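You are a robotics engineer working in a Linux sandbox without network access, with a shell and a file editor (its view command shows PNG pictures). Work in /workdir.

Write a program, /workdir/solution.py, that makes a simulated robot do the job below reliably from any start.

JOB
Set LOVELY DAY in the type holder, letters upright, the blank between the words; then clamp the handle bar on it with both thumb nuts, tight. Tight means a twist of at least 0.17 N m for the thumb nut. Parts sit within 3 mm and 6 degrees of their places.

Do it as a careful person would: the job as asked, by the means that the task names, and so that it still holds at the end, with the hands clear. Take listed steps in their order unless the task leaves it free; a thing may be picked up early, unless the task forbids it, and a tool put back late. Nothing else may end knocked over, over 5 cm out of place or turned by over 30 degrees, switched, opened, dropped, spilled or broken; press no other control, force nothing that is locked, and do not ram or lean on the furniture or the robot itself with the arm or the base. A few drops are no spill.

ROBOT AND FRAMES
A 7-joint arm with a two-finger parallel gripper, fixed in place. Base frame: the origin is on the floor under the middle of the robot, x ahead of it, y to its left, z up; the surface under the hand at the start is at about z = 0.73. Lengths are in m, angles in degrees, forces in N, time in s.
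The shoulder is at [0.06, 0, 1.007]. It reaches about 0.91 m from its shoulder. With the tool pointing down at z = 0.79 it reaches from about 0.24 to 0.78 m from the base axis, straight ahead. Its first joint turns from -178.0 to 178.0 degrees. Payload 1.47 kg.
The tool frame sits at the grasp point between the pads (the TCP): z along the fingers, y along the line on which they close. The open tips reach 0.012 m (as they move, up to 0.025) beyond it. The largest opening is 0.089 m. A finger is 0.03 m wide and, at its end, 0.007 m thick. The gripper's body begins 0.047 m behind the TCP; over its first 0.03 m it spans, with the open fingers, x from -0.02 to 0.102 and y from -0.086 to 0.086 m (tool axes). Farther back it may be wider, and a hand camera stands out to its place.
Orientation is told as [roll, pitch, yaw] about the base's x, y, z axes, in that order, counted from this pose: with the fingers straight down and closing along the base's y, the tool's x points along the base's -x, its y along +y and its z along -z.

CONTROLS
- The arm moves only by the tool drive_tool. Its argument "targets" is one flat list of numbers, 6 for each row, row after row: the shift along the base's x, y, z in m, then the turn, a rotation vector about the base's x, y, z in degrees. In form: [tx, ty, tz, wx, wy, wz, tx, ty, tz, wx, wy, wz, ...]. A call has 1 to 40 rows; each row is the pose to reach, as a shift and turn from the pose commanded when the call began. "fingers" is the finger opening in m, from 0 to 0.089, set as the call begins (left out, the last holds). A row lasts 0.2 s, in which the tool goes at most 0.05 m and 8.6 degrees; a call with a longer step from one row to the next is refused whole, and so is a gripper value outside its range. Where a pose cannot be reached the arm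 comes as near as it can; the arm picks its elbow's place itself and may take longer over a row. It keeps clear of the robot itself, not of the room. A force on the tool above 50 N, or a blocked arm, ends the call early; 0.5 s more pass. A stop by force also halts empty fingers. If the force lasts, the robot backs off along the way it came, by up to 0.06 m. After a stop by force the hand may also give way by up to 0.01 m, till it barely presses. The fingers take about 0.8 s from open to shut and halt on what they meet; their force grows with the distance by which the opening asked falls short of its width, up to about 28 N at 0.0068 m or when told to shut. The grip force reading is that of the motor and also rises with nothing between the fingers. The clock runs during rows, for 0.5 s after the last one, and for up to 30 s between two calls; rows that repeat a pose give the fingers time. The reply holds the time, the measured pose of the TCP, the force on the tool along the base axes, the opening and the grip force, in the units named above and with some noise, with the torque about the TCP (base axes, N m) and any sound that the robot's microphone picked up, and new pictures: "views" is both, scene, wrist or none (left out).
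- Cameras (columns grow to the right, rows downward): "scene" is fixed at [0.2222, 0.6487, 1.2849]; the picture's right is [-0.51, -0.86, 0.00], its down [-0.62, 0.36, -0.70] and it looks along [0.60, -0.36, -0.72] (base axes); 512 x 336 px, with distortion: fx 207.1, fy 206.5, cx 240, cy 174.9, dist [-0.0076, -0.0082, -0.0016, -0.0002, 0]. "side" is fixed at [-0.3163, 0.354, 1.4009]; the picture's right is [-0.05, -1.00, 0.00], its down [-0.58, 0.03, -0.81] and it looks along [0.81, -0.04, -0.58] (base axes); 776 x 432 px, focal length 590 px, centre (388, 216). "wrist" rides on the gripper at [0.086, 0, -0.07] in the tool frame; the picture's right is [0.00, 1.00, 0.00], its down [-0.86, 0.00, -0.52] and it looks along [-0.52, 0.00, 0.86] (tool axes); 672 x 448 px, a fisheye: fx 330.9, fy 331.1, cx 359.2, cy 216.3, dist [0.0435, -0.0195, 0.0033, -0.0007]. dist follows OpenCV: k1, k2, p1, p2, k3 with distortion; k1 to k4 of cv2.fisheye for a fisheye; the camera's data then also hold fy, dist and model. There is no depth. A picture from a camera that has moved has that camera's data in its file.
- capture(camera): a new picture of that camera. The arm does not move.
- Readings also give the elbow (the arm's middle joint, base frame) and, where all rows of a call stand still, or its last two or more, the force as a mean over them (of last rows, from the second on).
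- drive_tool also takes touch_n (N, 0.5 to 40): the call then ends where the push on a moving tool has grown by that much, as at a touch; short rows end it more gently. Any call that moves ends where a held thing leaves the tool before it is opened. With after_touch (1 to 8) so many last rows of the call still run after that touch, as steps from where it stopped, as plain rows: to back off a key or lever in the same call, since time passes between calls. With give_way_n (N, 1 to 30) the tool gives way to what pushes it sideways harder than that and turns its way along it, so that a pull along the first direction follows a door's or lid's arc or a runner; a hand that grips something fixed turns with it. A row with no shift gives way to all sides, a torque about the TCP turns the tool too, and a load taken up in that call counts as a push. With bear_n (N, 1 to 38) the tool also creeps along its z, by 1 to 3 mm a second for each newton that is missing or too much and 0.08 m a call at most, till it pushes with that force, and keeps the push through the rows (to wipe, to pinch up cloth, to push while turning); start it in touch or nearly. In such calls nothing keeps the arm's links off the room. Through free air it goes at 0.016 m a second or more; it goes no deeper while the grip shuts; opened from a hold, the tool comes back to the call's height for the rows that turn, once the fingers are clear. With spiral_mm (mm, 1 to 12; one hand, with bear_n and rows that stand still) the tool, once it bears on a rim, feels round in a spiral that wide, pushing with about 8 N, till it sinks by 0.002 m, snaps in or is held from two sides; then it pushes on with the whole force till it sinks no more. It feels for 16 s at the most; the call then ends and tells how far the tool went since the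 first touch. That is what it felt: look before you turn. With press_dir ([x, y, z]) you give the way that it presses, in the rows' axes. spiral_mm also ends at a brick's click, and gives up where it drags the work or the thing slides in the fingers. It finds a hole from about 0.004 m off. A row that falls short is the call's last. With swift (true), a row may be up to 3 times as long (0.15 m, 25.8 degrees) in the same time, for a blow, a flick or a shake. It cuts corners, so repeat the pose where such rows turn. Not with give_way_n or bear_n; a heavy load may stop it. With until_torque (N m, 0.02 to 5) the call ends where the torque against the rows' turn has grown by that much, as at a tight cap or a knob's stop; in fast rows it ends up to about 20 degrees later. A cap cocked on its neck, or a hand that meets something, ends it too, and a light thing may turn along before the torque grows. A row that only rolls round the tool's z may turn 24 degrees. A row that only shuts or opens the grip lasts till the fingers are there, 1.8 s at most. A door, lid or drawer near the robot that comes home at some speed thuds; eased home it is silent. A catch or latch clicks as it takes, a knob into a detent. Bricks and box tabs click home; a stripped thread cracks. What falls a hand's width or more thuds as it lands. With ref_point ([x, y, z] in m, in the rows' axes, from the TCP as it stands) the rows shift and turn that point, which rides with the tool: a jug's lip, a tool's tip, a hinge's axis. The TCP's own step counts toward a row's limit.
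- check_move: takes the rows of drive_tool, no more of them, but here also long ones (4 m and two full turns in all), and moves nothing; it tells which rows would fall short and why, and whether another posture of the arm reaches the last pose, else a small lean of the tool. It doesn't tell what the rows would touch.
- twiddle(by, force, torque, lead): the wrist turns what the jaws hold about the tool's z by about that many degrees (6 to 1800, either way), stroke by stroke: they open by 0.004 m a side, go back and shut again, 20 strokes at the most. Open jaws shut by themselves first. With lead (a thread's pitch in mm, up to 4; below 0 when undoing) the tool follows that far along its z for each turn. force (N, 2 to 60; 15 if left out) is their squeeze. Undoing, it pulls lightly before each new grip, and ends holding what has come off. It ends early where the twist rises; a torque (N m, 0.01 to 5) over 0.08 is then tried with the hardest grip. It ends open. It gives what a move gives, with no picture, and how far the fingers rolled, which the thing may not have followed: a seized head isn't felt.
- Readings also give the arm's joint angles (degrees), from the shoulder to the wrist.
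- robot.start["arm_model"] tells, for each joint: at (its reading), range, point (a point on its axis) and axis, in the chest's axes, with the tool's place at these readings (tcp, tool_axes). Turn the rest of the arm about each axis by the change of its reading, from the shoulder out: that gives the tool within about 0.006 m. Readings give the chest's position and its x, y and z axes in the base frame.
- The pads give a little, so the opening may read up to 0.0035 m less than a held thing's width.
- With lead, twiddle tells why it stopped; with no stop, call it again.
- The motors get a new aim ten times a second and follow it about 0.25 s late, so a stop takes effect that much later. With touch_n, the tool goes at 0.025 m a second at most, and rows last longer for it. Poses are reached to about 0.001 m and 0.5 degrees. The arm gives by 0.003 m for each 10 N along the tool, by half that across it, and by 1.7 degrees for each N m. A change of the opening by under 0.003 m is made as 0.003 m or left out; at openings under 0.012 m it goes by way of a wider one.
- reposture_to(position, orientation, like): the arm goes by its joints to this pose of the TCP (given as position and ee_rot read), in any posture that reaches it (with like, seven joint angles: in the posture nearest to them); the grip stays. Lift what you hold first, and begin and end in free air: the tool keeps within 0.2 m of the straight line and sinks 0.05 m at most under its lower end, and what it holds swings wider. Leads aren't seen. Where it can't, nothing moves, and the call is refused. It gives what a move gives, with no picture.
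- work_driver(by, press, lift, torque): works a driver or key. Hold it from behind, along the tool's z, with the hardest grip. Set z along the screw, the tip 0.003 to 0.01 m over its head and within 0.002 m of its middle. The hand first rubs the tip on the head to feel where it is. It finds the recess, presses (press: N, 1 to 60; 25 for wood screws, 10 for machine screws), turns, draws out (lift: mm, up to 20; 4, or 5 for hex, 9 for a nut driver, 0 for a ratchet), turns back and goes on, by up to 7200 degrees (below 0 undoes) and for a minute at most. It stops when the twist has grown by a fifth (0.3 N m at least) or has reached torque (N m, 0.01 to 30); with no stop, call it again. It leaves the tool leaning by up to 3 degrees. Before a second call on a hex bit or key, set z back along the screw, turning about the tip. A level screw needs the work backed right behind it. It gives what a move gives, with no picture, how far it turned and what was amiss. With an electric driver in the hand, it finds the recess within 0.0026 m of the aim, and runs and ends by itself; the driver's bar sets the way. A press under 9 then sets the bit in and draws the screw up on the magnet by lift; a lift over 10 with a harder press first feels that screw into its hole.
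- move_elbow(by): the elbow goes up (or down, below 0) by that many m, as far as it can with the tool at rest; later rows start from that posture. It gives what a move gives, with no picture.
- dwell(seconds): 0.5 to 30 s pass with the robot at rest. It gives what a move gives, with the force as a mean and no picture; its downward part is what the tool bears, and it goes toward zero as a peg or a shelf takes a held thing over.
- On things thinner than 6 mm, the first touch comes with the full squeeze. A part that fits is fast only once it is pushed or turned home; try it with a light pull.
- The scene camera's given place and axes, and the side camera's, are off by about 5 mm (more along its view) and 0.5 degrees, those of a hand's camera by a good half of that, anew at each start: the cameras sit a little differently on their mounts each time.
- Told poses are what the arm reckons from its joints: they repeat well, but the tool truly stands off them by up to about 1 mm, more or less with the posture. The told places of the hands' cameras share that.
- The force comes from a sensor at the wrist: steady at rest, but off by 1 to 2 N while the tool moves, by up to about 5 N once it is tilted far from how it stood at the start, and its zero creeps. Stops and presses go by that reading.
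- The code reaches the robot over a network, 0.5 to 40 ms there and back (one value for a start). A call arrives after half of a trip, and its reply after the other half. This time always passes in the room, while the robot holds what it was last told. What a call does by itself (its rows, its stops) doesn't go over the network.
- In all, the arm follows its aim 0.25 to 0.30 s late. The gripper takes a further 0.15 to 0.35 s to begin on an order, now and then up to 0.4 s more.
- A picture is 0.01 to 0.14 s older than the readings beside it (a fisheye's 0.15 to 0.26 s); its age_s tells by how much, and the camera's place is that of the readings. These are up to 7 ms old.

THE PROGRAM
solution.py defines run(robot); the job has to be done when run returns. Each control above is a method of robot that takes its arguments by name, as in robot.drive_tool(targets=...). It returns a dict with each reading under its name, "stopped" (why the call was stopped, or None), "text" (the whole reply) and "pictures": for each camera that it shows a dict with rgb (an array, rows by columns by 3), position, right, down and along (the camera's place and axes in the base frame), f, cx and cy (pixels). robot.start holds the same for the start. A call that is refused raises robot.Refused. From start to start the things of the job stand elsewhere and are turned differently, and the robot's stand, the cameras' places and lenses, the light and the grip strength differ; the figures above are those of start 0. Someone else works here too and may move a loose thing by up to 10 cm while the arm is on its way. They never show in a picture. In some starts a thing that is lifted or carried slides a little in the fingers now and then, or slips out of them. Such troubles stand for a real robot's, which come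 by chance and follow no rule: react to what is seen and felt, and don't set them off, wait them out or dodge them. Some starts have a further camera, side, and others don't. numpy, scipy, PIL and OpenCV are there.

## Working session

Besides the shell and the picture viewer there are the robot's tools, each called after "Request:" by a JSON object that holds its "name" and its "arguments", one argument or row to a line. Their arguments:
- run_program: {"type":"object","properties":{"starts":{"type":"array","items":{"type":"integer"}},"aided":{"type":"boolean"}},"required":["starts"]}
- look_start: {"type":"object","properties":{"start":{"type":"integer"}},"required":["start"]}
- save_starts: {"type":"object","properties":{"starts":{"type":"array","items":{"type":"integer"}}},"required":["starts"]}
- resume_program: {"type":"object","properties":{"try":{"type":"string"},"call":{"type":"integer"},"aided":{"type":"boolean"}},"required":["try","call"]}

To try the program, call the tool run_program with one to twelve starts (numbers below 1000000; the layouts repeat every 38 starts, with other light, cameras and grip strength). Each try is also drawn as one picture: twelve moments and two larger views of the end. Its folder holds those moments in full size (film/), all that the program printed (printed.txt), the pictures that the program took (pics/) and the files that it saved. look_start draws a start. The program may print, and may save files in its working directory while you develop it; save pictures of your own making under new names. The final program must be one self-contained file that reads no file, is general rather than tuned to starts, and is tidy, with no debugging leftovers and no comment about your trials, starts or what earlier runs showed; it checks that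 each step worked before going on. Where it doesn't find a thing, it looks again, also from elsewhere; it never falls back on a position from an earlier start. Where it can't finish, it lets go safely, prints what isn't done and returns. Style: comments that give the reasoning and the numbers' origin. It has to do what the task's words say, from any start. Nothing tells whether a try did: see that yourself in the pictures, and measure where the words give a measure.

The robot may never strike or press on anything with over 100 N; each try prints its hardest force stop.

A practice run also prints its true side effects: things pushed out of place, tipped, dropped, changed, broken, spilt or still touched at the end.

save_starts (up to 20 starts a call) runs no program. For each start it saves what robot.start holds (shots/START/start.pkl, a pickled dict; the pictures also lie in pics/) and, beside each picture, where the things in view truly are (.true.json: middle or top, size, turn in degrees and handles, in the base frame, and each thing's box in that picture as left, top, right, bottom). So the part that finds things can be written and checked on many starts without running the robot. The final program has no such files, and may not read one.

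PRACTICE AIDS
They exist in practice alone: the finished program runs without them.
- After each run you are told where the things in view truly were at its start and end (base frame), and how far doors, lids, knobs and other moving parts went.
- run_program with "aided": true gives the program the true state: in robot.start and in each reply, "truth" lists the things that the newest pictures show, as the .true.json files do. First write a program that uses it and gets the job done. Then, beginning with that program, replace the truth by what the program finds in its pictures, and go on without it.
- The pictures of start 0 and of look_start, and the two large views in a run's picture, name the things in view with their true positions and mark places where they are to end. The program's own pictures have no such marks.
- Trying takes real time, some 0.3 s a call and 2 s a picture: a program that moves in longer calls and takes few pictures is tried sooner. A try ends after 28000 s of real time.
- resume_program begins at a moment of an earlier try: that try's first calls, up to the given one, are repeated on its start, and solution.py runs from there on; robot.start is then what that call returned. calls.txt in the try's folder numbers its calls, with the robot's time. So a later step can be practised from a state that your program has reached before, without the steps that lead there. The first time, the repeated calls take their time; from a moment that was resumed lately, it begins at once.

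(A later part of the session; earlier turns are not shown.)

```bash
cd /workdir; cat dev/parts/65_plan.py; cat dev/parts/50_parts.py
```

```text
# ---------------------------------------------------------------- choosing grasps and moves

Grasp = namedtuple("Grasp", "cost grip width")      # grip: the thing's pose in the tool frame
Goal = namedtuple("Goal", "cost pose")
Move = namedtuple("Move", "cost thing grasp goal")
SLACK = 8 * MM                                      # the least that the fingers open beyond a thing's width


def holds(thing):
    """How the pads can close on a thing: the line they close on, the width there, a cost, and points to cover."""
    x, y, z = thing.pose[:3, :3].T
    if thing.kind is NUT:
        wheel = carry(thing.pose, np.outer(np.linspace(-3, 8.5, 5), Z * MM))
        lines = spin(2, np.arange(0, 180, 15)) @ X if abs(z[2]) > 0.99 else [y]
        return [(line, 24 * MM, 0, wheel) for line in lines]
    if thing.kind is BAR:                           # the grip is round, so the hand may lean away from the wall
        middle = (thing.pose @ GRIP)[None, :3, 3]
        return [(y * c + z * s, 18 * MM, 8 * abs(s), middle) for c, s, _ in spin(2, [0, 18, -18, 36, -36]) @ X]
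    body = carry(thing.solids[0], list(itertools.product(np.linspace(-1, 1, 7), repeat=3)))
    return [(y, 20 * MM, 0, body), (x, 16 * MM, 0.5, body), (z, np.ptp(body @ z), 3, body)]


def grasp_at(thing, line, points, tilt, offset, bite):
    """The tool's pose with the tips a bite (mm) past the nearest of the points, and shifted aside by an offset."""
    down = unit(line[2] * line - Z)
    along = Rotation.from_rotvec(tilt * line, degrees=True).apply(down)
    aside = np.cross(line, along)
    tips = (points @ along).min() + bite * MM
    middle = points[points @ along < tips].mean(0)
    return pose(middle + (tips - TIPS - middle @ along) * along + offset * MM * aside, np.c_[aside, line, along])


def grasps(thing):
    """All ways to take a thing. Tilts of 36 and 54 degrees add up to the quarter turn that stands a thing up.

    A finger is twice as wide as a block, so offsets keep it off the next block.
    """
    offsets, bites = (0,) if thing.kind is BAR else (0, 6, -6), (11, 7.5)
    if not thing.upright:                           # the tips' corners leave little choice over the table
        offsets, bites = range(-9, 10, 3), (11, 9, 7, 5)
    found = []
    for (line, width, cost, points), side, tilt, offset, bite in itertools.product(
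            holds(thing), (1, -1), (0, 12, -12, 24, -24, 36, -36, 45, -45, 54, -54), offsets, bites):
        if abs(line[2]) < 0.6:
            tool = grasp_at(thing, side * line, points, tilt, offset, bite)
            found.append(Grasp(cost + (tilt / 20) ** 2 + abs(offset) / 20 + (11 - bite) / 2,
                               inverse(tool) @ thing.pose, width))
    return sorted(found, key=lambda grasp: grasp.cost)


class Planner:
    """Finds moves whose poses are in reach and whose ways down are clear. Costs count about 1 for each
    drawback of the size of a 20 degree tilt."""

    def __init__(self, scene, arm):
        self.scene, self.arm = scene, arm
        self.dice, self.whim = np.random.default_rng(0), 0      # after a mishap, chance varies the choice

    def effort(self, tool, width, solids, load=boxes(), slack=SLACK):
        """The cost of coming straight down to a pose and of gripping there; inf if blocked or out of reach."""
        opening = width + slack
        hand = tool @ hand_boxes(opening, width)
        to_wall = clearance(hand, self.scene.wall)
        if -extent(hand, -Z) < TABLE + 1.5 * MM or to_wall < 5 * MM:
            return np.inf
        gap = clearance(np.concatenate([raised(hand, h * MM) for h in (0, 15, 35)]), solids)
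        if gap < 1.2 * MM:
            return np.inf
        q, strain = self.arm.kinematics.solve(tool)
        if q is None or clearance(self.arm.body(q, opening)[-2:], np.concatenate([solids, self.scene.wall])) < 5 * MM:
            return np.inf
        strain = max(strain, self.arm.kinematics.solve(self.arm.above(tool, load))[1])
        return strain + max(0, 1.5 - gap / (3 * MM)) + max(0, 2 - to_wall / (15 * MM))

    def placing(self, kind, grasp, goals, solids, limit=np.inf):
        """The cheapest of some goals for a thing in a grasp, with its cost; None if all cost more than a limit."""
        best = None
        for goal in goals:
            if goal.cost < limit:
                tool = goal.pose @ inverse(grasp.grip)
                cost = goal.cost + 4 * (1 + tool[2, 2]) + self.effort(tool, grasp.width, solids, grasp.grip @ kind.solids)
                if cost < limit:
                    best, limit = Goal(cost, goal.pose), cost
        return best

    def direct(self, thing, goals, but=()):
        """The cheapest move that takes a thing to one of some goals in one go, or None."""
        solids, best = self.scene.solids(but=(thing, *but)), Move(np.inf, None, None, None)
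        others = self.scene.solids(but=(thing, *but, *self.scene.all(HOLDER)))
        goals = [goal for goal in goals if clearance(goal.pose @ thing.kind.solids, others) > -2 * MM]
        for grasp in grasps(thing):
            if grasp.cost > best.cost:
                break
            fitting = [goal for goal in goals if (goal.pose @ inverse(grasp.grip))[2, 2] < -0.5]
            if fitting:
                cost = grasp.cost + self.whim * self.dice.random()
                cost += self.effort(thing.pose @ inverse(grasp.grip), grasp.width, solids)
                goal = cost < best.cost and self.placing(thing.kind, grasp, fitting, solids, best.cost - cost)
                if goal:
                    best = Move(cost + goal.cost, thing, grasp, goal.pose)
        return best if best.thing else None

    def parking(self, thing, attitude=np.eye(3), spots=3):
        """Poses on the table in an attitude, at the few spots that are most open and in easy reach."""
        scene, solids = self.scene, self.scene.solids(but=(thing,))
        rests = pose(axes=attitude) @ thing.kind.solids
        radius = max(extent(rests, X), extent(rests, Y))
        choice = []
        for point in table_grid(scene, 30 * MM, 0, -0.06).reshape(-1, 3):
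            reach = (point - self.arm.kinematics.shoulder)[:2]
            if 0.3 < np.linalg.norm(reach) < 0.62 and abs(heading(reach)) < 95:
                speck = pose(point + 12 * MM * Z) @ boxes((-1, 1, -1, 1, -1, 1))
                room = min(clearance(speck, solids[1:]), clearance(speck, scene.wall) - 0.06, radius + 0.1)
                choice.append((np.linalg.norm(point - thing.at) - 20 * room + self.whim * self.dice.random() / 5, *point))
        goals, taken = [], []
        for _, *point in sorted(choice):
            if len(taken) < spots and all(np.linalg.norm(np.subtract(point, other)) > 0.05 for other in taken):
                poses = [pose(point + extent(rests, -Z) * Z, spin(2, yaw) @ attitude) for yaw in range(0, 360, 30)]
                poses = [p for p in poses if clearance(p @ thing.kind.solids, solids[1:]) > 15 * MM
                         and scene.has_room(p @ thing.kind.solids)]
                goals += [Goal(len(taken) / 2, p) for p in poses]
                taken += [point] if poses else []
        return goals

    def toward(self, thing, goals, but=()):
        """The first move toward some goals, by way of the table where it takes more than one grasp.

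        Without goals, the thing is to stand upright in the open. None if there is no way.
        """
        move = goals and thing.upright and self.direct(thing, goals, but)
        if move:
            return move
        standing = self.parking(thing)
        if thing.kind is NUT and not thing.upright:         # a short drop lets the tilted fingers take more of it
            standing += [Goal(cost + 1, raised(where, 3 * MM)) for cost, where in standing]
        if thing.kind is BLANK:
            standing += [Goal(cost, where @ turned(0, 180)) for cost, where in standing]
        sides = [] if thing.kind is BAR else [spin(axis, turn) for axis in (0, 1) for turn in (90, -90)]
        lying = [goal for side in sides if not thing.upright for goal in self.parking(thing, side, 1)]
        for stops, onward in ((standing, goals), (lying, standing)):
            for _ in range(6):
                move = self.direct(thing, stops, but)
                if not move:
                    break
                if not onward or self.direct(Thing(thing.kind, move.goal), onward, (thing, *but)):
                    return move
                stops = [goal for goal in stops if np.linalg.norm(turn_between(goal.pose, move.goal)) > 40]
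        return None

    def next_move(self, choices, goals, keep):
        """The next move for the handiest of some things, or else one that takes something out of its way."""
        for plan in (lambda t: goals and t.upright and self.direct(t, goals), lambda t: self.toward(t, goals)):
            moves = [move for move in map(plan, choices) if move]
            if moves:
                return min(moves, key=lambda move: move.cost)
        thing = choices[0]
        ends = np.concatenate([thing.solids] + [goal.pose @ thing.kind.solids for goal in goals[:1]])
        near = sorted((t for t in self.scene.all(LETTER, BLANK, NUT, BAR) if t is not thing and t not in keep),
                      key=lambda t: clearance(t.solids, ends))[:4]
        for crowd in [[t] for t in near] + [near]:
            if self.toward(thing, goals, crowd):
                for other in crowd:
                    move = self.toward(other, [])
                    if move:
                        return move
        raise Trouble(f"no way was found to move the {thing.kind.name}")

    def stroke(self, nut, home):
        """The tool's pose in the middle of the longest stroke that turns a nut on its stud, and its half angle.

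        The bar's post stands 19 mm from the stud, so a long stroke needs the fingers set off or leaning away.
        """
        solids, step, best = self.scene.solids(but=(nut,)), 7.5, (0, None)
        nut = Thing(NUT, home)                              # there is least room at the end of the thread
        wheel = holds(nut)[0][3]
        for tilt, offset in itertools.product((0, 20, -20, 36, -36, 50, -50), (9, -9)):
            tools = [grasp_at(nut, line, wheel, tilt, offset, 10) for line in spin(2, np.arange(0, 360, step)) @ X]
            efforts = np.array([self.effort(tool, 24 * MM, solids) for tool in tools])
            # A stroke is driven by rows, so it must neither change the posture nor near the last joint's stop.
            joints = np.array([self.arm.kinematics.solve(tool)[0] or np.full(7, 999) for tool in tools])
            efforts[(abs(joints - np.roll(joints, 1, 0)).max(1) > 20) | (abs(joints[:, 6]) > 158)] = np.inf
            for count in range(13, int(best[0]), -1):
                worst = np.max([np.roll(efforts, -k) for k in range(count)], 0)
                if worst.min() < 8:
                    first = tools[worst.argmin()]
                    best = count, about(nut.at, (count - 1) * step / 2) @ first
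                    break
            if best[0] >= 10:
                break
        if best[0] < 5:
            raise Trouble("there is no room to turn a thumb nut")
        return best[1], (best[0] - 1) * step / 2


# ---------------------------------------------------------------- the parts
# Sizes are in mm, measured in pictures. A part's origin is its middle, or for the long parts the middle of its foot.

def line(a, b, faces=(Z, -Z), radius=0):
    """An edge as rows of point, direction, the normals of the faces that meet in it, and a rod's radius."""
    a, b = np.multiply([a, b], MM)
    length = np.linalg.norm(b - a)
    count = int(np.sqrt(length / MM) * 1.2) + 1
    return np.array([[*(a + k * (b - a)), *unit(b - a), *faces[0], *faces[1], radius * MM]
                     for k in (np.arange(count) + 0.5) / count])


def prism(corners, foot, top, rim_only=False):
    """Edges of an upright prism, from its corners in counter-clockwise order."""
    corners = np.c_[corners, np.zeros(len(corners))]
    nexts = np.roll(corners, -1, 0)
    out = unit(np.cross(nexts - corners, Z))
    edges = [line(a + top * Z, b + top * Z, (Z, Z if rim_only else n)) for a, b, n in zip(corners, nexts, out)]
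    if not rim_only:
        edges += [line(a + foot * Z, b + foot * Z, (-Z, n)) for a, b, n in zip(corners, nexts, out)]
        if len(corners) == 4:
            edges += [line(a + foot * Z, a + top * Z, n) for a, *n in zip(corners, out, np.roll(out, 1, 0))]
    return np.vstack(edges)


def oblong(length, width, x=0):
    return np.array([(-1, -1), (1, -1), (1, 1), (-1, 1)]) * [length / 2, width / 2] + [x, 0]


def circle(diameter, x=0, sides=16):
    return spin(2, np.arange(sides) * 360 / sides)[:, :2, 0] * diameter / 2 + [x, 0]


def rod(a, b, diameter):
    return np.vstack([line(a, b, radius=side * diameter / 2) for side in (1, -1)])


def placed(where, edges):
    vectors = edges[:, :12].reshape(-1, 4, 3) @ where[:3, :3].T
    vectors[:, 0] += where[:3, 3]
    return np.c_[vectors.reshape(-1, 12), edges[:, 12]]


class Kind:
    """The first of the solids is the body. The others hide little: they are thin or, like the bar's plate, clear."""

    def __init__(self, name, solids, *edges):
        self.name, self.solids, self.edges = name, solids, np.vstack(edges)


ENDS = (-1, 1)
STUD = 119                                  # the studs stand this far from the holder's middle
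TYPE_HEIGHT = 34.5                          # the top of a block that is seated in its pocket
MOUNTED = 35                                # height of the bar's plate when it lies on the letters
POCKETS = np.arange(-90, 91, 20)
TALL = 33.5                                 # a letter block: 30 of wood on 3.5 of rubber
LETTER = Kind("letter block", boxes((-8, 8, -10, 10, -TALL / 2, TALL / 2)),
              prism(oblong(16, 20), TALL / 2 - 30, TALL / 2))
BLANK = Kind("blank block", boxes((-8, 8, -10, 10, -15, 15)), prism(oblong(16, 20), -15, 15))
NUT = Kind("thumb nut", boxes((-12, 12, -12, 12, -3.2, 8.5), (-6, 6, -6, 6, -8.5, -3.2)),       # a wheel on a hub
           prism(circle(24.7), -3.2, 8.5), rod((0, 0, -3.2), (0, 0, 8.5), 24.7),
           prism(circle(6.8, sides=8), 0, 8.5, True), prism(circle(12, sides=8), -8.5, -8.5)[16:])
HOLDER = Kind("type holder",
              boxes((-132, 132, -26, 26, 0, 20.3), *[(e * STUD - 3, e * STUD + 3, -3, 3, 20, 52) for e in ENDS]),
              prism(oblong(264, 52), 0, 20.3), *[prism(oblong(18.2, 22.2, x), 0, 20.3, True) for x in POCKETS],
              *[rod((e * STUD, 0, 22), (e * STUD, 0, 50), 6) for e in ENDS])
GRIP = pose((0, 0, 45.7 * MM))              # the middle of the bar's grip
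BAR = Kind("handle bar",
           boxes((-51, 51, -9, 9, 37, 55), (-132, 132, -13, 13, 0, 8), (-103, 103, -3, 3, 8, 49)),
           prism(oblong(264, 26), 0, 7.5, True), rod((-51, 0, 45.7), (51, 0, 45.7), 18),
           placed(GRIP @ turned(1, 90), prism(circle(18, sides=8), -51, 51)),
           *[edges for e in ENDS for edges in (
               prism(circle(7.4, e * STUD, 8), 0, 7.5, True), rod((e * 53, 0, 45.7), (e * 92, 0, 45.7), 5),
               rod((e * 100, 0, 10), (e * 100, 0, 38), 5))])
REST = Kind("type rest", boxes((-80, 80, -85, 85, 0, 18)), prism(oblong(160, 170), 0, 18))
NUT_BLOCK = Kind("nut block",
                 boxes((-65, 65, -25, 25, 0, 12), *[(e * 35 - 3, e * 35 + 3, -3, 3, 12, 22) for e in ENDS]),
                 prism(oblong(130, 50), 0, 12))


class Thing:
    def __init__(self, kind, where, letter=None):
        self.kind, self.pose, self.letter = kind, where, letter

    @property
    def solids(self):
        return self.pose @ self.kind.solids

    @property
    def at(self):
        return self.pose[:3, 3]

    @property
    def upright(self):
        return self.pose[2, 2] > np.cos(np.radians(6))


def bodies(things):
    return np.reshape([thing.solids[0] for thing in things], (-1, 4, 4))


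def arc(x, y, rx, ry, first, last):
    return [(x + rx * c, y + ry * s) for c, s in spin(2, np.linspace(first, last, 16))[:, :2, 0]]


# The labels' type: height of the letter, width of its strokes, and the strokes, about the label's middle.
STROKES = {
    "L": (12, 2.3, [[(-2.9, 9), (-2.9, -4.05), (3.7, -4.05)]]),
    "O": (10.4, 1.8, [arc(0, 1.05, 3.9, 4.15, 0, 360)]),
    "V": (10.7, 2.1, [[(-4.4, 7.4), (0, -4), (4.4, 7.4)]]),
    "E": (10.7, 1.9, [[(3.5, 5.45), (-3.1, 5.45), (-3.1, -3.45), (3.7, -3.45)], [(-3.1, 1.1), (3.2, 1.1)]]),
    "Y": (10.7, 2.1, [[(-4.3, 7.4), (0, 0.6), (4.3, 7.4)], [(0, 0.6), (0, -6)]]),
    "D": (10, 1.9, [[(-0.2, 5.15), (-3.1, 5.15), (-3.1, -3.15)] + arc(-0.2, 1, 3.9, 4.15, -90, 90)]),
    "A": (10.1, 2.0, [[(-4.3, -5), (0, 5.8), (4.3, -5)], [(-2.3, -0.7), (2.3, -0.7)]]),
}


def draw_label(height, stroke, lines):
    """The white label with its letter and the line under it, on a dark ground, at 10 pixels to the mm."""
    def pixels(points):
        return np.int32(np.round(np.add(points, 13) * 10))
    mm = np.arange(261) / 10 - 13
    ink = cv2.polylines(np.zeros((261, 261), np.uint8), [pixels(p) for p in lines], False, 1, int(stroke * 10))
    ink[abs(mm - 1) > height / 2] = 0
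    cv2.rectangle(ink, pixels((-5.6, -7.9)), pixels((5.6, -6.9)), 1, -1)
    paper = np.outer(abs(mm) < 9.5, abs(mm) < 7.5)
    return cv2.GaussianBlur(np.float32(paper & (ink == 0)), (0, 0), 4.5)


LABELS = {letter: draw_label(*design) for letter, design in STROKES.items()}
FACE = lattice(np.linspace(-8.4, 8.4, 22), np.linspace(-10.2, 10.2, 27), TALL / 2).reshape(-1, 3) * MM


def pattern(values):
    """Values without their mean and scale: the dot product of two patterns is their correlation."""
    return unit(values - values.mean(-1, keepdims=True))


def label_pattern(letter, points):
    return pattern(lookup(LABELS[letter], points[..., :2] / (1.012 * MM) * 10 + 130))    # the print is 1.2 % larger
```

```bash
cd /workdir; cat dev/parts/60_survey.py; cat dev/parts/55_fit.py
```

```text
# ---------------------------------------------------------------- finding the parts

def table_grid(scene, step, height, margin=0.0):
    x, y = scene.half + margin
    return carry(scene.table, lattice(np.arange(-x, x, step), np.arange(-y, y, step), height))


def vote(pictures, masks, points, solids=boxes(), says=None):
    """How far the pictures agree that each point lies on a mask; near pictures count for much more."""
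    yes = total = np.zeros(points.shape[:-1])
    for picture, mask in zip(pictures, masks):
        weight = picture.sees(points, solids) * np.minimum(picture.detail(points), 1.5) ** 3
        weight = weight * says(picture, points) if says else weight
        yes, total = yes + weight * picture.sample(mask, points), total + weight
    return yes / (total + 0.3)


def against_table(scene, picture, points):
    """Which points a picture shows in front of the table or the wall; the floor is coloured like wood and brass."""
    eye = picture.eye[:3, 3]
    behind = carry(inverse(scene.table), eye + (points - eye) * ((TABLE - eye[2]) / (points[..., 2:] - eye[2])))
    return (abs(behind[..., 0]) < scene.half[0]) & (behind[..., 1] > -scene.half[1])


def masks_of(pictures, *materials):
    return [np.any([picture.masks[material] for material in materials], 0) for picture in pictures]


def sight_labels(picture, scene, holders):
    """The standing letter blocks in one picture: bright spots and the holder's pockets, matched with each letter."""
    grid = table_grid(scene, 2 * MM, TALL * MM, 0.02)
    blue = picture.sample(picture.blue, grid)
    bright = ndimage.gaussian_filter(blue, 3)
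    spots = grid[(bright == ndimage.maximum_filter(bright, 7)) & (bright > ndimage.grey_opening(bright, 17) + 0.15)]
    spots = np.vstack([spots] + [carry(t.pose, lattice(POCKETS, [0], TALL)[0] * MM) for t in holders])
    spots = spots[picture.sees(spots) & (picture.detail(spots) > 1)]
    disc = lattice(np.arange(-12, 13), np.arange(-12, 13)).reshape(-1, 3) * MM
    disc = disc[np.linalg.norm(disc, axis=1) < 12 * MM]
    shifts = lattice(np.arange(-4, 5), np.arange(-4, 5)).reshape(-1, 1, 3) * MM
    turns = spin(2, np.arange(0, 360, 10))
    patterns = np.array([label_pattern(letter, disc @ turns) for letter in LABELS])
    found = []
    for spot in spots:
        likeness = patterns @ pattern(picture.sample(picture.ink, spot + shifts + disc)).T
        letter, turn, shift = np.unravel_index(likeness.argmax(), likeness.shape)
        thing = Thing(LETTER, pose(spot + shifts[shift, 0] - TALL / 2 * MM * Z, turns[turn]), list(LABELS)[letter])
        if likeness.max() > 0.6 and label_shows(thing.pose, picture):
            thing.pose, match = climb(matcher(thing, [picture]), thing.pose, [0.5, 0.5, 0, 0, 0, 4], rounds=7)
            if match > 0.8:
                found.append((match, thing, picture))
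    return found


def group_labels(pictures, scene, holders=()):
    """The sightings (thing, picture) of each standing letter block, the best one first."""
    groups = []
    sightings = [s for picture in pictures for s in sight_labels(picture, scene, holders)]
    for _, thing, picture in sorted(sightings, key=lambda s: -s[0]):
        near = [g for g in groups if apart(g[0][0].pose, thing.pose) < 15 * MM]
        if not near:
            groups.append([(thing, picture)])
        elif np.linalg.norm(turn_between(near[0][0][0].pose, thing.pose)) < 10:
            near[0].append((thing, picture))
    return groups


def calibrate(groups):
    """How the camera sits askew on its mount: the pose that makes all sightings of each label agree."""
    def askew(x):
        return pose(x[:3] * MM, Rotation.from_rotvec(x[3:], degrees=True).as_matrix())

    def misfit(x):
        out = [x / [3, 3, 3, 0.3, 0.3, 0.3] * 0.2]          # the told doubts, against 0.2 mm for a sighting
        for sightings in groups:
            eyes = np.array([p.told @ askew(x) for _, p in sightings])
            rays = np.array([eye[:3, :3] @ carry(inverse(p.eye), t.at + TALL / 2 * MM * Z)
                             for eye, (t, p) in zip(eyes, sightings)])
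            spots = eyes[:, :3, 3] + rays * ((TABLE + TALL * MM - eyes[:, 2, 3]) / rays[:, 2])[:, None]
            out.append((spots - spots.mean(0))[:, :2].ravel() / MM)
        return np.concatenate(out)
    return askew(least_squares(misfit, np.zeros(6), loss="soft_l1", f_scale=0.4).x)


def read_label(thing, pictures, solids=boxes()):
    """Gives a letter block the letter, and the one of its two headings, that its label matches best."""
    pictures = [p for p in pictures if label_shows(thing.pose, p, solids)]
    fits = []
    for letter, turn in itertools.product(LABELS, (0, 180)):
        guess = Thing(LETTER, thing.pose @ turned(2, turn), letter)
        score = matcher(guess, pictures, most=3)
        fits.append((score(guess.pose[None])[0], score, guess))
    fits = [(*climb(score, guess.pose, [0.5, 0.5, 0, 0, 0, 2], guess.pose[:3, :3], rounds=6), guess.letter)
            for _, score, guess in sorted(fits, key=lambda fit: -fit[0])[:3]]
    where, match, letter = max(fits, key=lambda fit: fit[1])
    thing.pose, thing.letter = (where, letter) if match > 0.7 else (thing.pose, None)


def settle_height(thing, picture, pictures):
    """Moves a sighted letter along its line of sight, if other pictures show that it stands on something."""
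    ray = thing.at + TALL / 2 * MM * Z - picture.eye[:3, 3]
    poses = np.array([pose(ray / ray[2] * up * MM) @ thing.pose for up in range(36)])
    scores = matcher(thing, [p for p in pictures if label_shows(thing.pose, p)])(poses)
    if scores.max() > scores[:3].max() + 0.1:
        thing.pose = poses[scores.argmax()]


def find_oblong(scene, pictures, materials, length, width, height):
    """The pose of the level oblong (mm) that some materials fill best, and how much better than its rim."""
    grid = table_grid(scene, 2 * MM, height * MM)
    votes = np.float32(vote(pictures, masks_of(pictures, *materials), grid, says=functools.partial(against_table, scene)))
    offsets = lattice(*[np.arange(-150, 151, 2)] * 2)
    fits = []
    for angle in range(0, 180, 3):
        outside = (abs(offsets @ spin(2, angle))[..., :2] - [length / 2, width / 2]).max(2)
        inside, rim = outside < 0, (outside > 3) & (outside < 12)
        share = cv2.filter2D(votes, -1, inside / inside.sum() - rim / rim.sum(), borderType=cv2.BORDER_CONSTANT)
        fits.append((pose(grid.reshape(-1, 3)[share.argmax()], scene.table[:3, :3] @ spin(2, angle)), share.max()))
    return max(fits, key=lambda fit: fit[1])


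def find_long_parts(scene, pictures):
    """Holder, type rest and nut block by their tops; the bar by its grip: on the table, the rest or the holder."""
    things = []
    for kind, materials, length, width, heights in (
            (HOLDER, ["slate"], 264, 52, [20]), (REST, ["brown"], 160, 170, [18]), (NUT_BLOCK, ["wood"], 130, 50, [12]),
            (BAR, ["brown", "wood"], 100, 18, [46, 46 + 18, 46 + MOUNTED])):
        fits = []
        for height in heights:
            where, share = find_oblong(scene, pictures, materials, length, width, height)
            if share > 0.25:
                where = raised(where, -heights[0] * MM)
                fits.append(climb(matcher(Thing(kind, where), pictures), where, [1.5, 1.5, 0, 0, 0, 1.2]))
        if fits:
            where, match = max(fits, key=lambda fit: fit[1])
            if kind is BAR:                 # it may have slipped from the fingers and lie askew on something
                askew, better = climb(matcher(Thing(kind, where), pictures), where, [1.5, 1.5, 3, 2, 2, 0.5])
                where = askew if better > match + 0.04 else where
            things.append(Thing(kind, where))
    return things


ATTITUDES = np.array([np.eye(3), spin(0, 180), spin(0, 90), spin(1, 90)])    # on either end, on either side


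def fit_loose(kind, seed, pictures, masks, solids):
    """The pose of a nut or of a block's wood near a seed, and its match. Many poses are drawn by lot; those
    that lie best within the outlines in all pictures are judged by their edges and improved."""
    steps = np.arange(-30, 31, 2) * MM
    hull = vote(pictures, masks, seed + np.stack(np.meshgrid(steps, steps, steps, indexing="ij"), 3))
    score = matcher(Thing(kind, pose(seed)), pictures, solids)
    dice, count, fits = np.random.default_rng(0), 20000, []
    for leaning in (False, True):
        tries = np.tile(np.eye(4), (count, 1, 1))
        tries[:, :3, 3] = seed + dice.normal(0, [3, 3, 6], (count, 3)) * MM
        tries[:, :3, :3] = (Rotation.random(count, dice).as_matrix() if leaning else
                            spin(2, dice.uniform(0, 360, count)) @ dice.choice(ATTITUDES, count))
        points = spread_out(tries, 0.93 * kind.edges[::4, :3])
        inside = ndimage.map_coordinates(hull, ((points - seed) / MM / 2 + 15).T, order=0).mean(0)
        tries = tries[np.argsort((points[..., 2].min(1) < TABLE - MM) - inside)[:1000]]
        spread = np.array([1, 1, 1, 5 * leaning, 5 * leaning, 5])
        rough = [climb(score, t, spread, rounds=5) for t in tries[np.argsort(-score(tries))[:6]]]
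        fits.append(climb(score, max(rough, key=lambda fit: fit[1])[0], spread / 2))
    return fits[int(fits[1][1] > fits[0][1] + 0.03)]        # more freedom always fits a little better


def name_block(wood, pictures, solids):
    """A letter block has its label on one end of the wood and its rubber on the other; the blank has neither."""
    solids = np.concatenate([solids, wood @ BLANK.solids])
    label = np.c_[oblong(12, 16), np.full(4, 15.5)] * MM
    rubber = np.c_[np.vstack([oblong(12, 16), oblong(6, 17), oblong(13, 8)]), np.full(12, -17)] * MM
    ends = [wood, wood @ turned(0, 180)]
    signs = [vote(pictures, masks_of(pictures, "white"), carry(end, label), solids).mean()
             + 2 * vote(pictures, masks_of(pictures, "rubber"), carry(end, rubber), solids).mean() for end in ends]
    if max(signs) < 0.25:
        return Thing(BLANK, max(ends, key=lambda end: end[2, 2]))
    thing = Thing(LETTER, ends[np.argmax(signs)] @ pose((0, 0, (15 - TALL / 2) * MM)))
    if thing.upright:
        read_label(thing, pictures)
    return thing


def find_loose(scene, pictures, things, kind, material, count):
    """Adds the nuts or blocks that stand wherever the pictures agree on their material and nothing known explains it."""
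    def says(picture, points):
        known = picture.masks["white"].copy()
        for thing in things:
            if thing.kind in ((NUT,) if kind is NUT else (NUT, LETTER, BLANK, NUT_BLOCK)):
                known |= picture.outline(carry(thing.pose, thing.kind.edges[:, :3]))
        on_stud = points[..., 2] > TABLE + 50 * MM
        return (against_table(scene, picture, points) | on_stud) * picture.sample(~known, points)

    grid = np.array([table_grid(scene, 3 * MM, h * MM) for h in (8, 15, 22, 29, 58)])
    worth = np.ones(grid.shape[:3], bool)
    worth[-1] = False
    for holder in (t for t in things if t.kind is HOLDER and kind is NUT):
        worth[-1] = np.linalg.norm(abs(carry(inverse(holder.pose), grid[-1])[..., :2]) - [STUD * MM, 0], axis=2) < 0.02
    masks = masks_of(pictures, material)
    outlines = masks if kind is NUT else masks_of(pictures, material, "rubber", "white")
    for _ in range(count + 2):
        votes = np.zeros(worth.shape)
        votes[worth] = vote(pictures, masks, grid[worth], says=says)
        worth &= votes > 0.15
        votes = ndimage.gaussian_filter(votes, (0, 2, 2))
        if count <= 0 or votes.max() < 0.35:
            break
        seed = grid.reshape(-1, 3)[votes.argmax()]
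        solids = bodies(things)
        where, match = fit_loose(kind, seed, pictures, outlines, solids)
        if match > 0.42 and all(apart(where, t.pose) > 12 * MM for t in things if t.kind in (NUT, LETTER, BLANK)):
            gap = -extent(where @ kind.solids, -Z) - TABLE
            where = raised(where, -gap) if kind is NUT and where[2, 2] > 0.99 and gap < 3 * MM else where
            things.append(Thing(NUT, levelled(where)) if kind is NUT else name_block(where, pictures, solids))
            count -= 1
        else:
            worth &= np.linalg.norm(grid - seed, axis=3) > 15 * MM


def find_seated_blank(pictures, holder):
    """Between letters, little of the blank shows but its top, so each pocket is searched for that."""
    seats = [holder.pose @ pose(np.array([x, 0, TYPE_HEIGHT - 15]) * MM) for x in POCKETS]
    top = np.c_[oblong(10, 14), np.full(4, 15)] * MM
    return [Thing(BLANK, seat) for seat in seats
            if vote(pictures, masks_of(pictures, "wood"), carry(seat, top)).min() > 0.6]


def find_things(scene, pictures):
    things = find_long_parts(scene, pictures)
    holders = [t for t in things if t.kind is HOLDER]
    for (thing, picture), *_ in group_labels(pictures, scene, holders):
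        settle_height(thing, picture, pictures)
        if all(apart(thing.pose, t.pose) > 12 * MM for t in things if t.kind is LETTER):
            read_label(thing, pictures, bodies(things))
            things.append(thing)
    for holder in holders:
        things += find_seated_blank(pictures, holder)
    find_loose(scene, pictures, things, NUT, "brass", 2)
    find_loose(scene, pictures, things, BLANK, "wood", len(WORDS) - sum(t.kind in (LETTER, BLANK) for t in things))
    return things


# ---------------------------------------------------------------- fitting a part to pictures

def spread_out(poses, points):
    """Points of a part for each of many poses."""
    return points @ poses[:, :3, :3].swapaxes(1, 2) + poses[:, None, :3, 3]


def edge_match(edges, poses, picture):
    """For each pose, the mean contrast (0 to 1) across those edges of a part that face the camera."""
    point, along, face, other_face, radius = np.split(edges, [3, 6, 9, 12], axis=1)
    eye = np.einsum("kji,kj->ki", poses[:, :3, :3], picture.eye[:3, 3] - poses[:, :3, 3])
    view = eye[:, None] - point
    facing = np.maximum((view * face).sum(2), (view * other_face).sum(2)) > 0
    point = point + radius * unit(np.cross(along, view)) if radius.any() else point
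    uv = picture.project(spread_out(poses, point))
    u, v = unit(picture.project(spread_out(poses, point + along * MM)) - uv).transpose(2, 0, 1)
    contrast = np.sqrt(abs((lookup(picture.edges, uv) * np.dstack([u * u, u * v, v * v])).sum(2)))
    contrast /= contrast + 0.15             # a glaring edge is not to outweigh all the faint ones
    return (contrast * facing).sum(1) / (facing.sum(1) + 1)


def label_match(letter, poses, picture):
    return pattern(picture.sample(picture.ink, spread_out(poses, FACE))) @ label_pattern(letter, FACE)


def label_shows(where, picture, solids=boxes()):
    face = carry(where, np.c_[oblong(13, 17), np.full(4, TALL / 2 + 1)] * MM)
    return unit(picture.eye[:3, 3] - face[0]) @ where[:3, 2] > 0.4 and picture.sees(face, solids).all()


def climb(score, start, spread, axes=np.eye(3), rounds=12):
    """The best pose near start, and its score, by a random search that narrows round its best tries.

    The spread gives the doubt about the shifts along three axes (mm) and the turns about them.
    """
    def poses(steps):
        steps = steps * spread
        out = np.tile(start, (len(steps), 1, 1))
        out[:, :3, :3] = Rotation.from_rotvec(steps[:, 3:] @ axes.T, degrees=True).as_matrix() @ start[:3, :3]
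        out[:, :3, 3] += steps[:, :3] @ axes.T * MM
        return out
    dice, mean, scatter = np.random.default_rng(0), np.zeros(6), np.eye(6)
    for _ in range(rounds):
        steps = dice.multivariate_normal(np.zeros(6), scatter, 16 * np.count_nonzero(spread))
        best = steps[np.argsort(-score(poses(mean + steps)))[:len(steps) // 6]]
        mean, scatter = mean + best.mean(0), 0.25 * scatter + 0.75 * best.T @ best / len(best)
    found = poses(mean[None])
    return found[0], score(found)[0]


def matcher(thing, pictures, solids=boxes(), most=5):
    """A score for poses of a thing near its present one, from the pictures that show most of it."""
    views = []
    for picture in pictures:
        if thing.letter and label_shows(thing.pose, picture, solids):
            views.append((3 * picture.detail(thing.at), picture, None))
        else:
            seen = picture.sees(carry(thing.pose, thing.kind.edges[:, :3]), solids)
            views.append((seen.mean() * picture.detail(thing.at) * (seen.mean() > 0.15), picture, seen))
    views = [view for view in sorted(views, key=lambda view: -view[0])[:most] if view[0] > 0]

    def score(poses):
        total = np.zeros(len(poses))
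        for weight, picture, seen in views:
            total += weight * (label_match(thing.letter, poses, picture) if seen is None
                               else edge_match(thing.kind.edges[seen], poses, picture))
        return total / (sum(view[0] for view in views) or 1)
    return score
```

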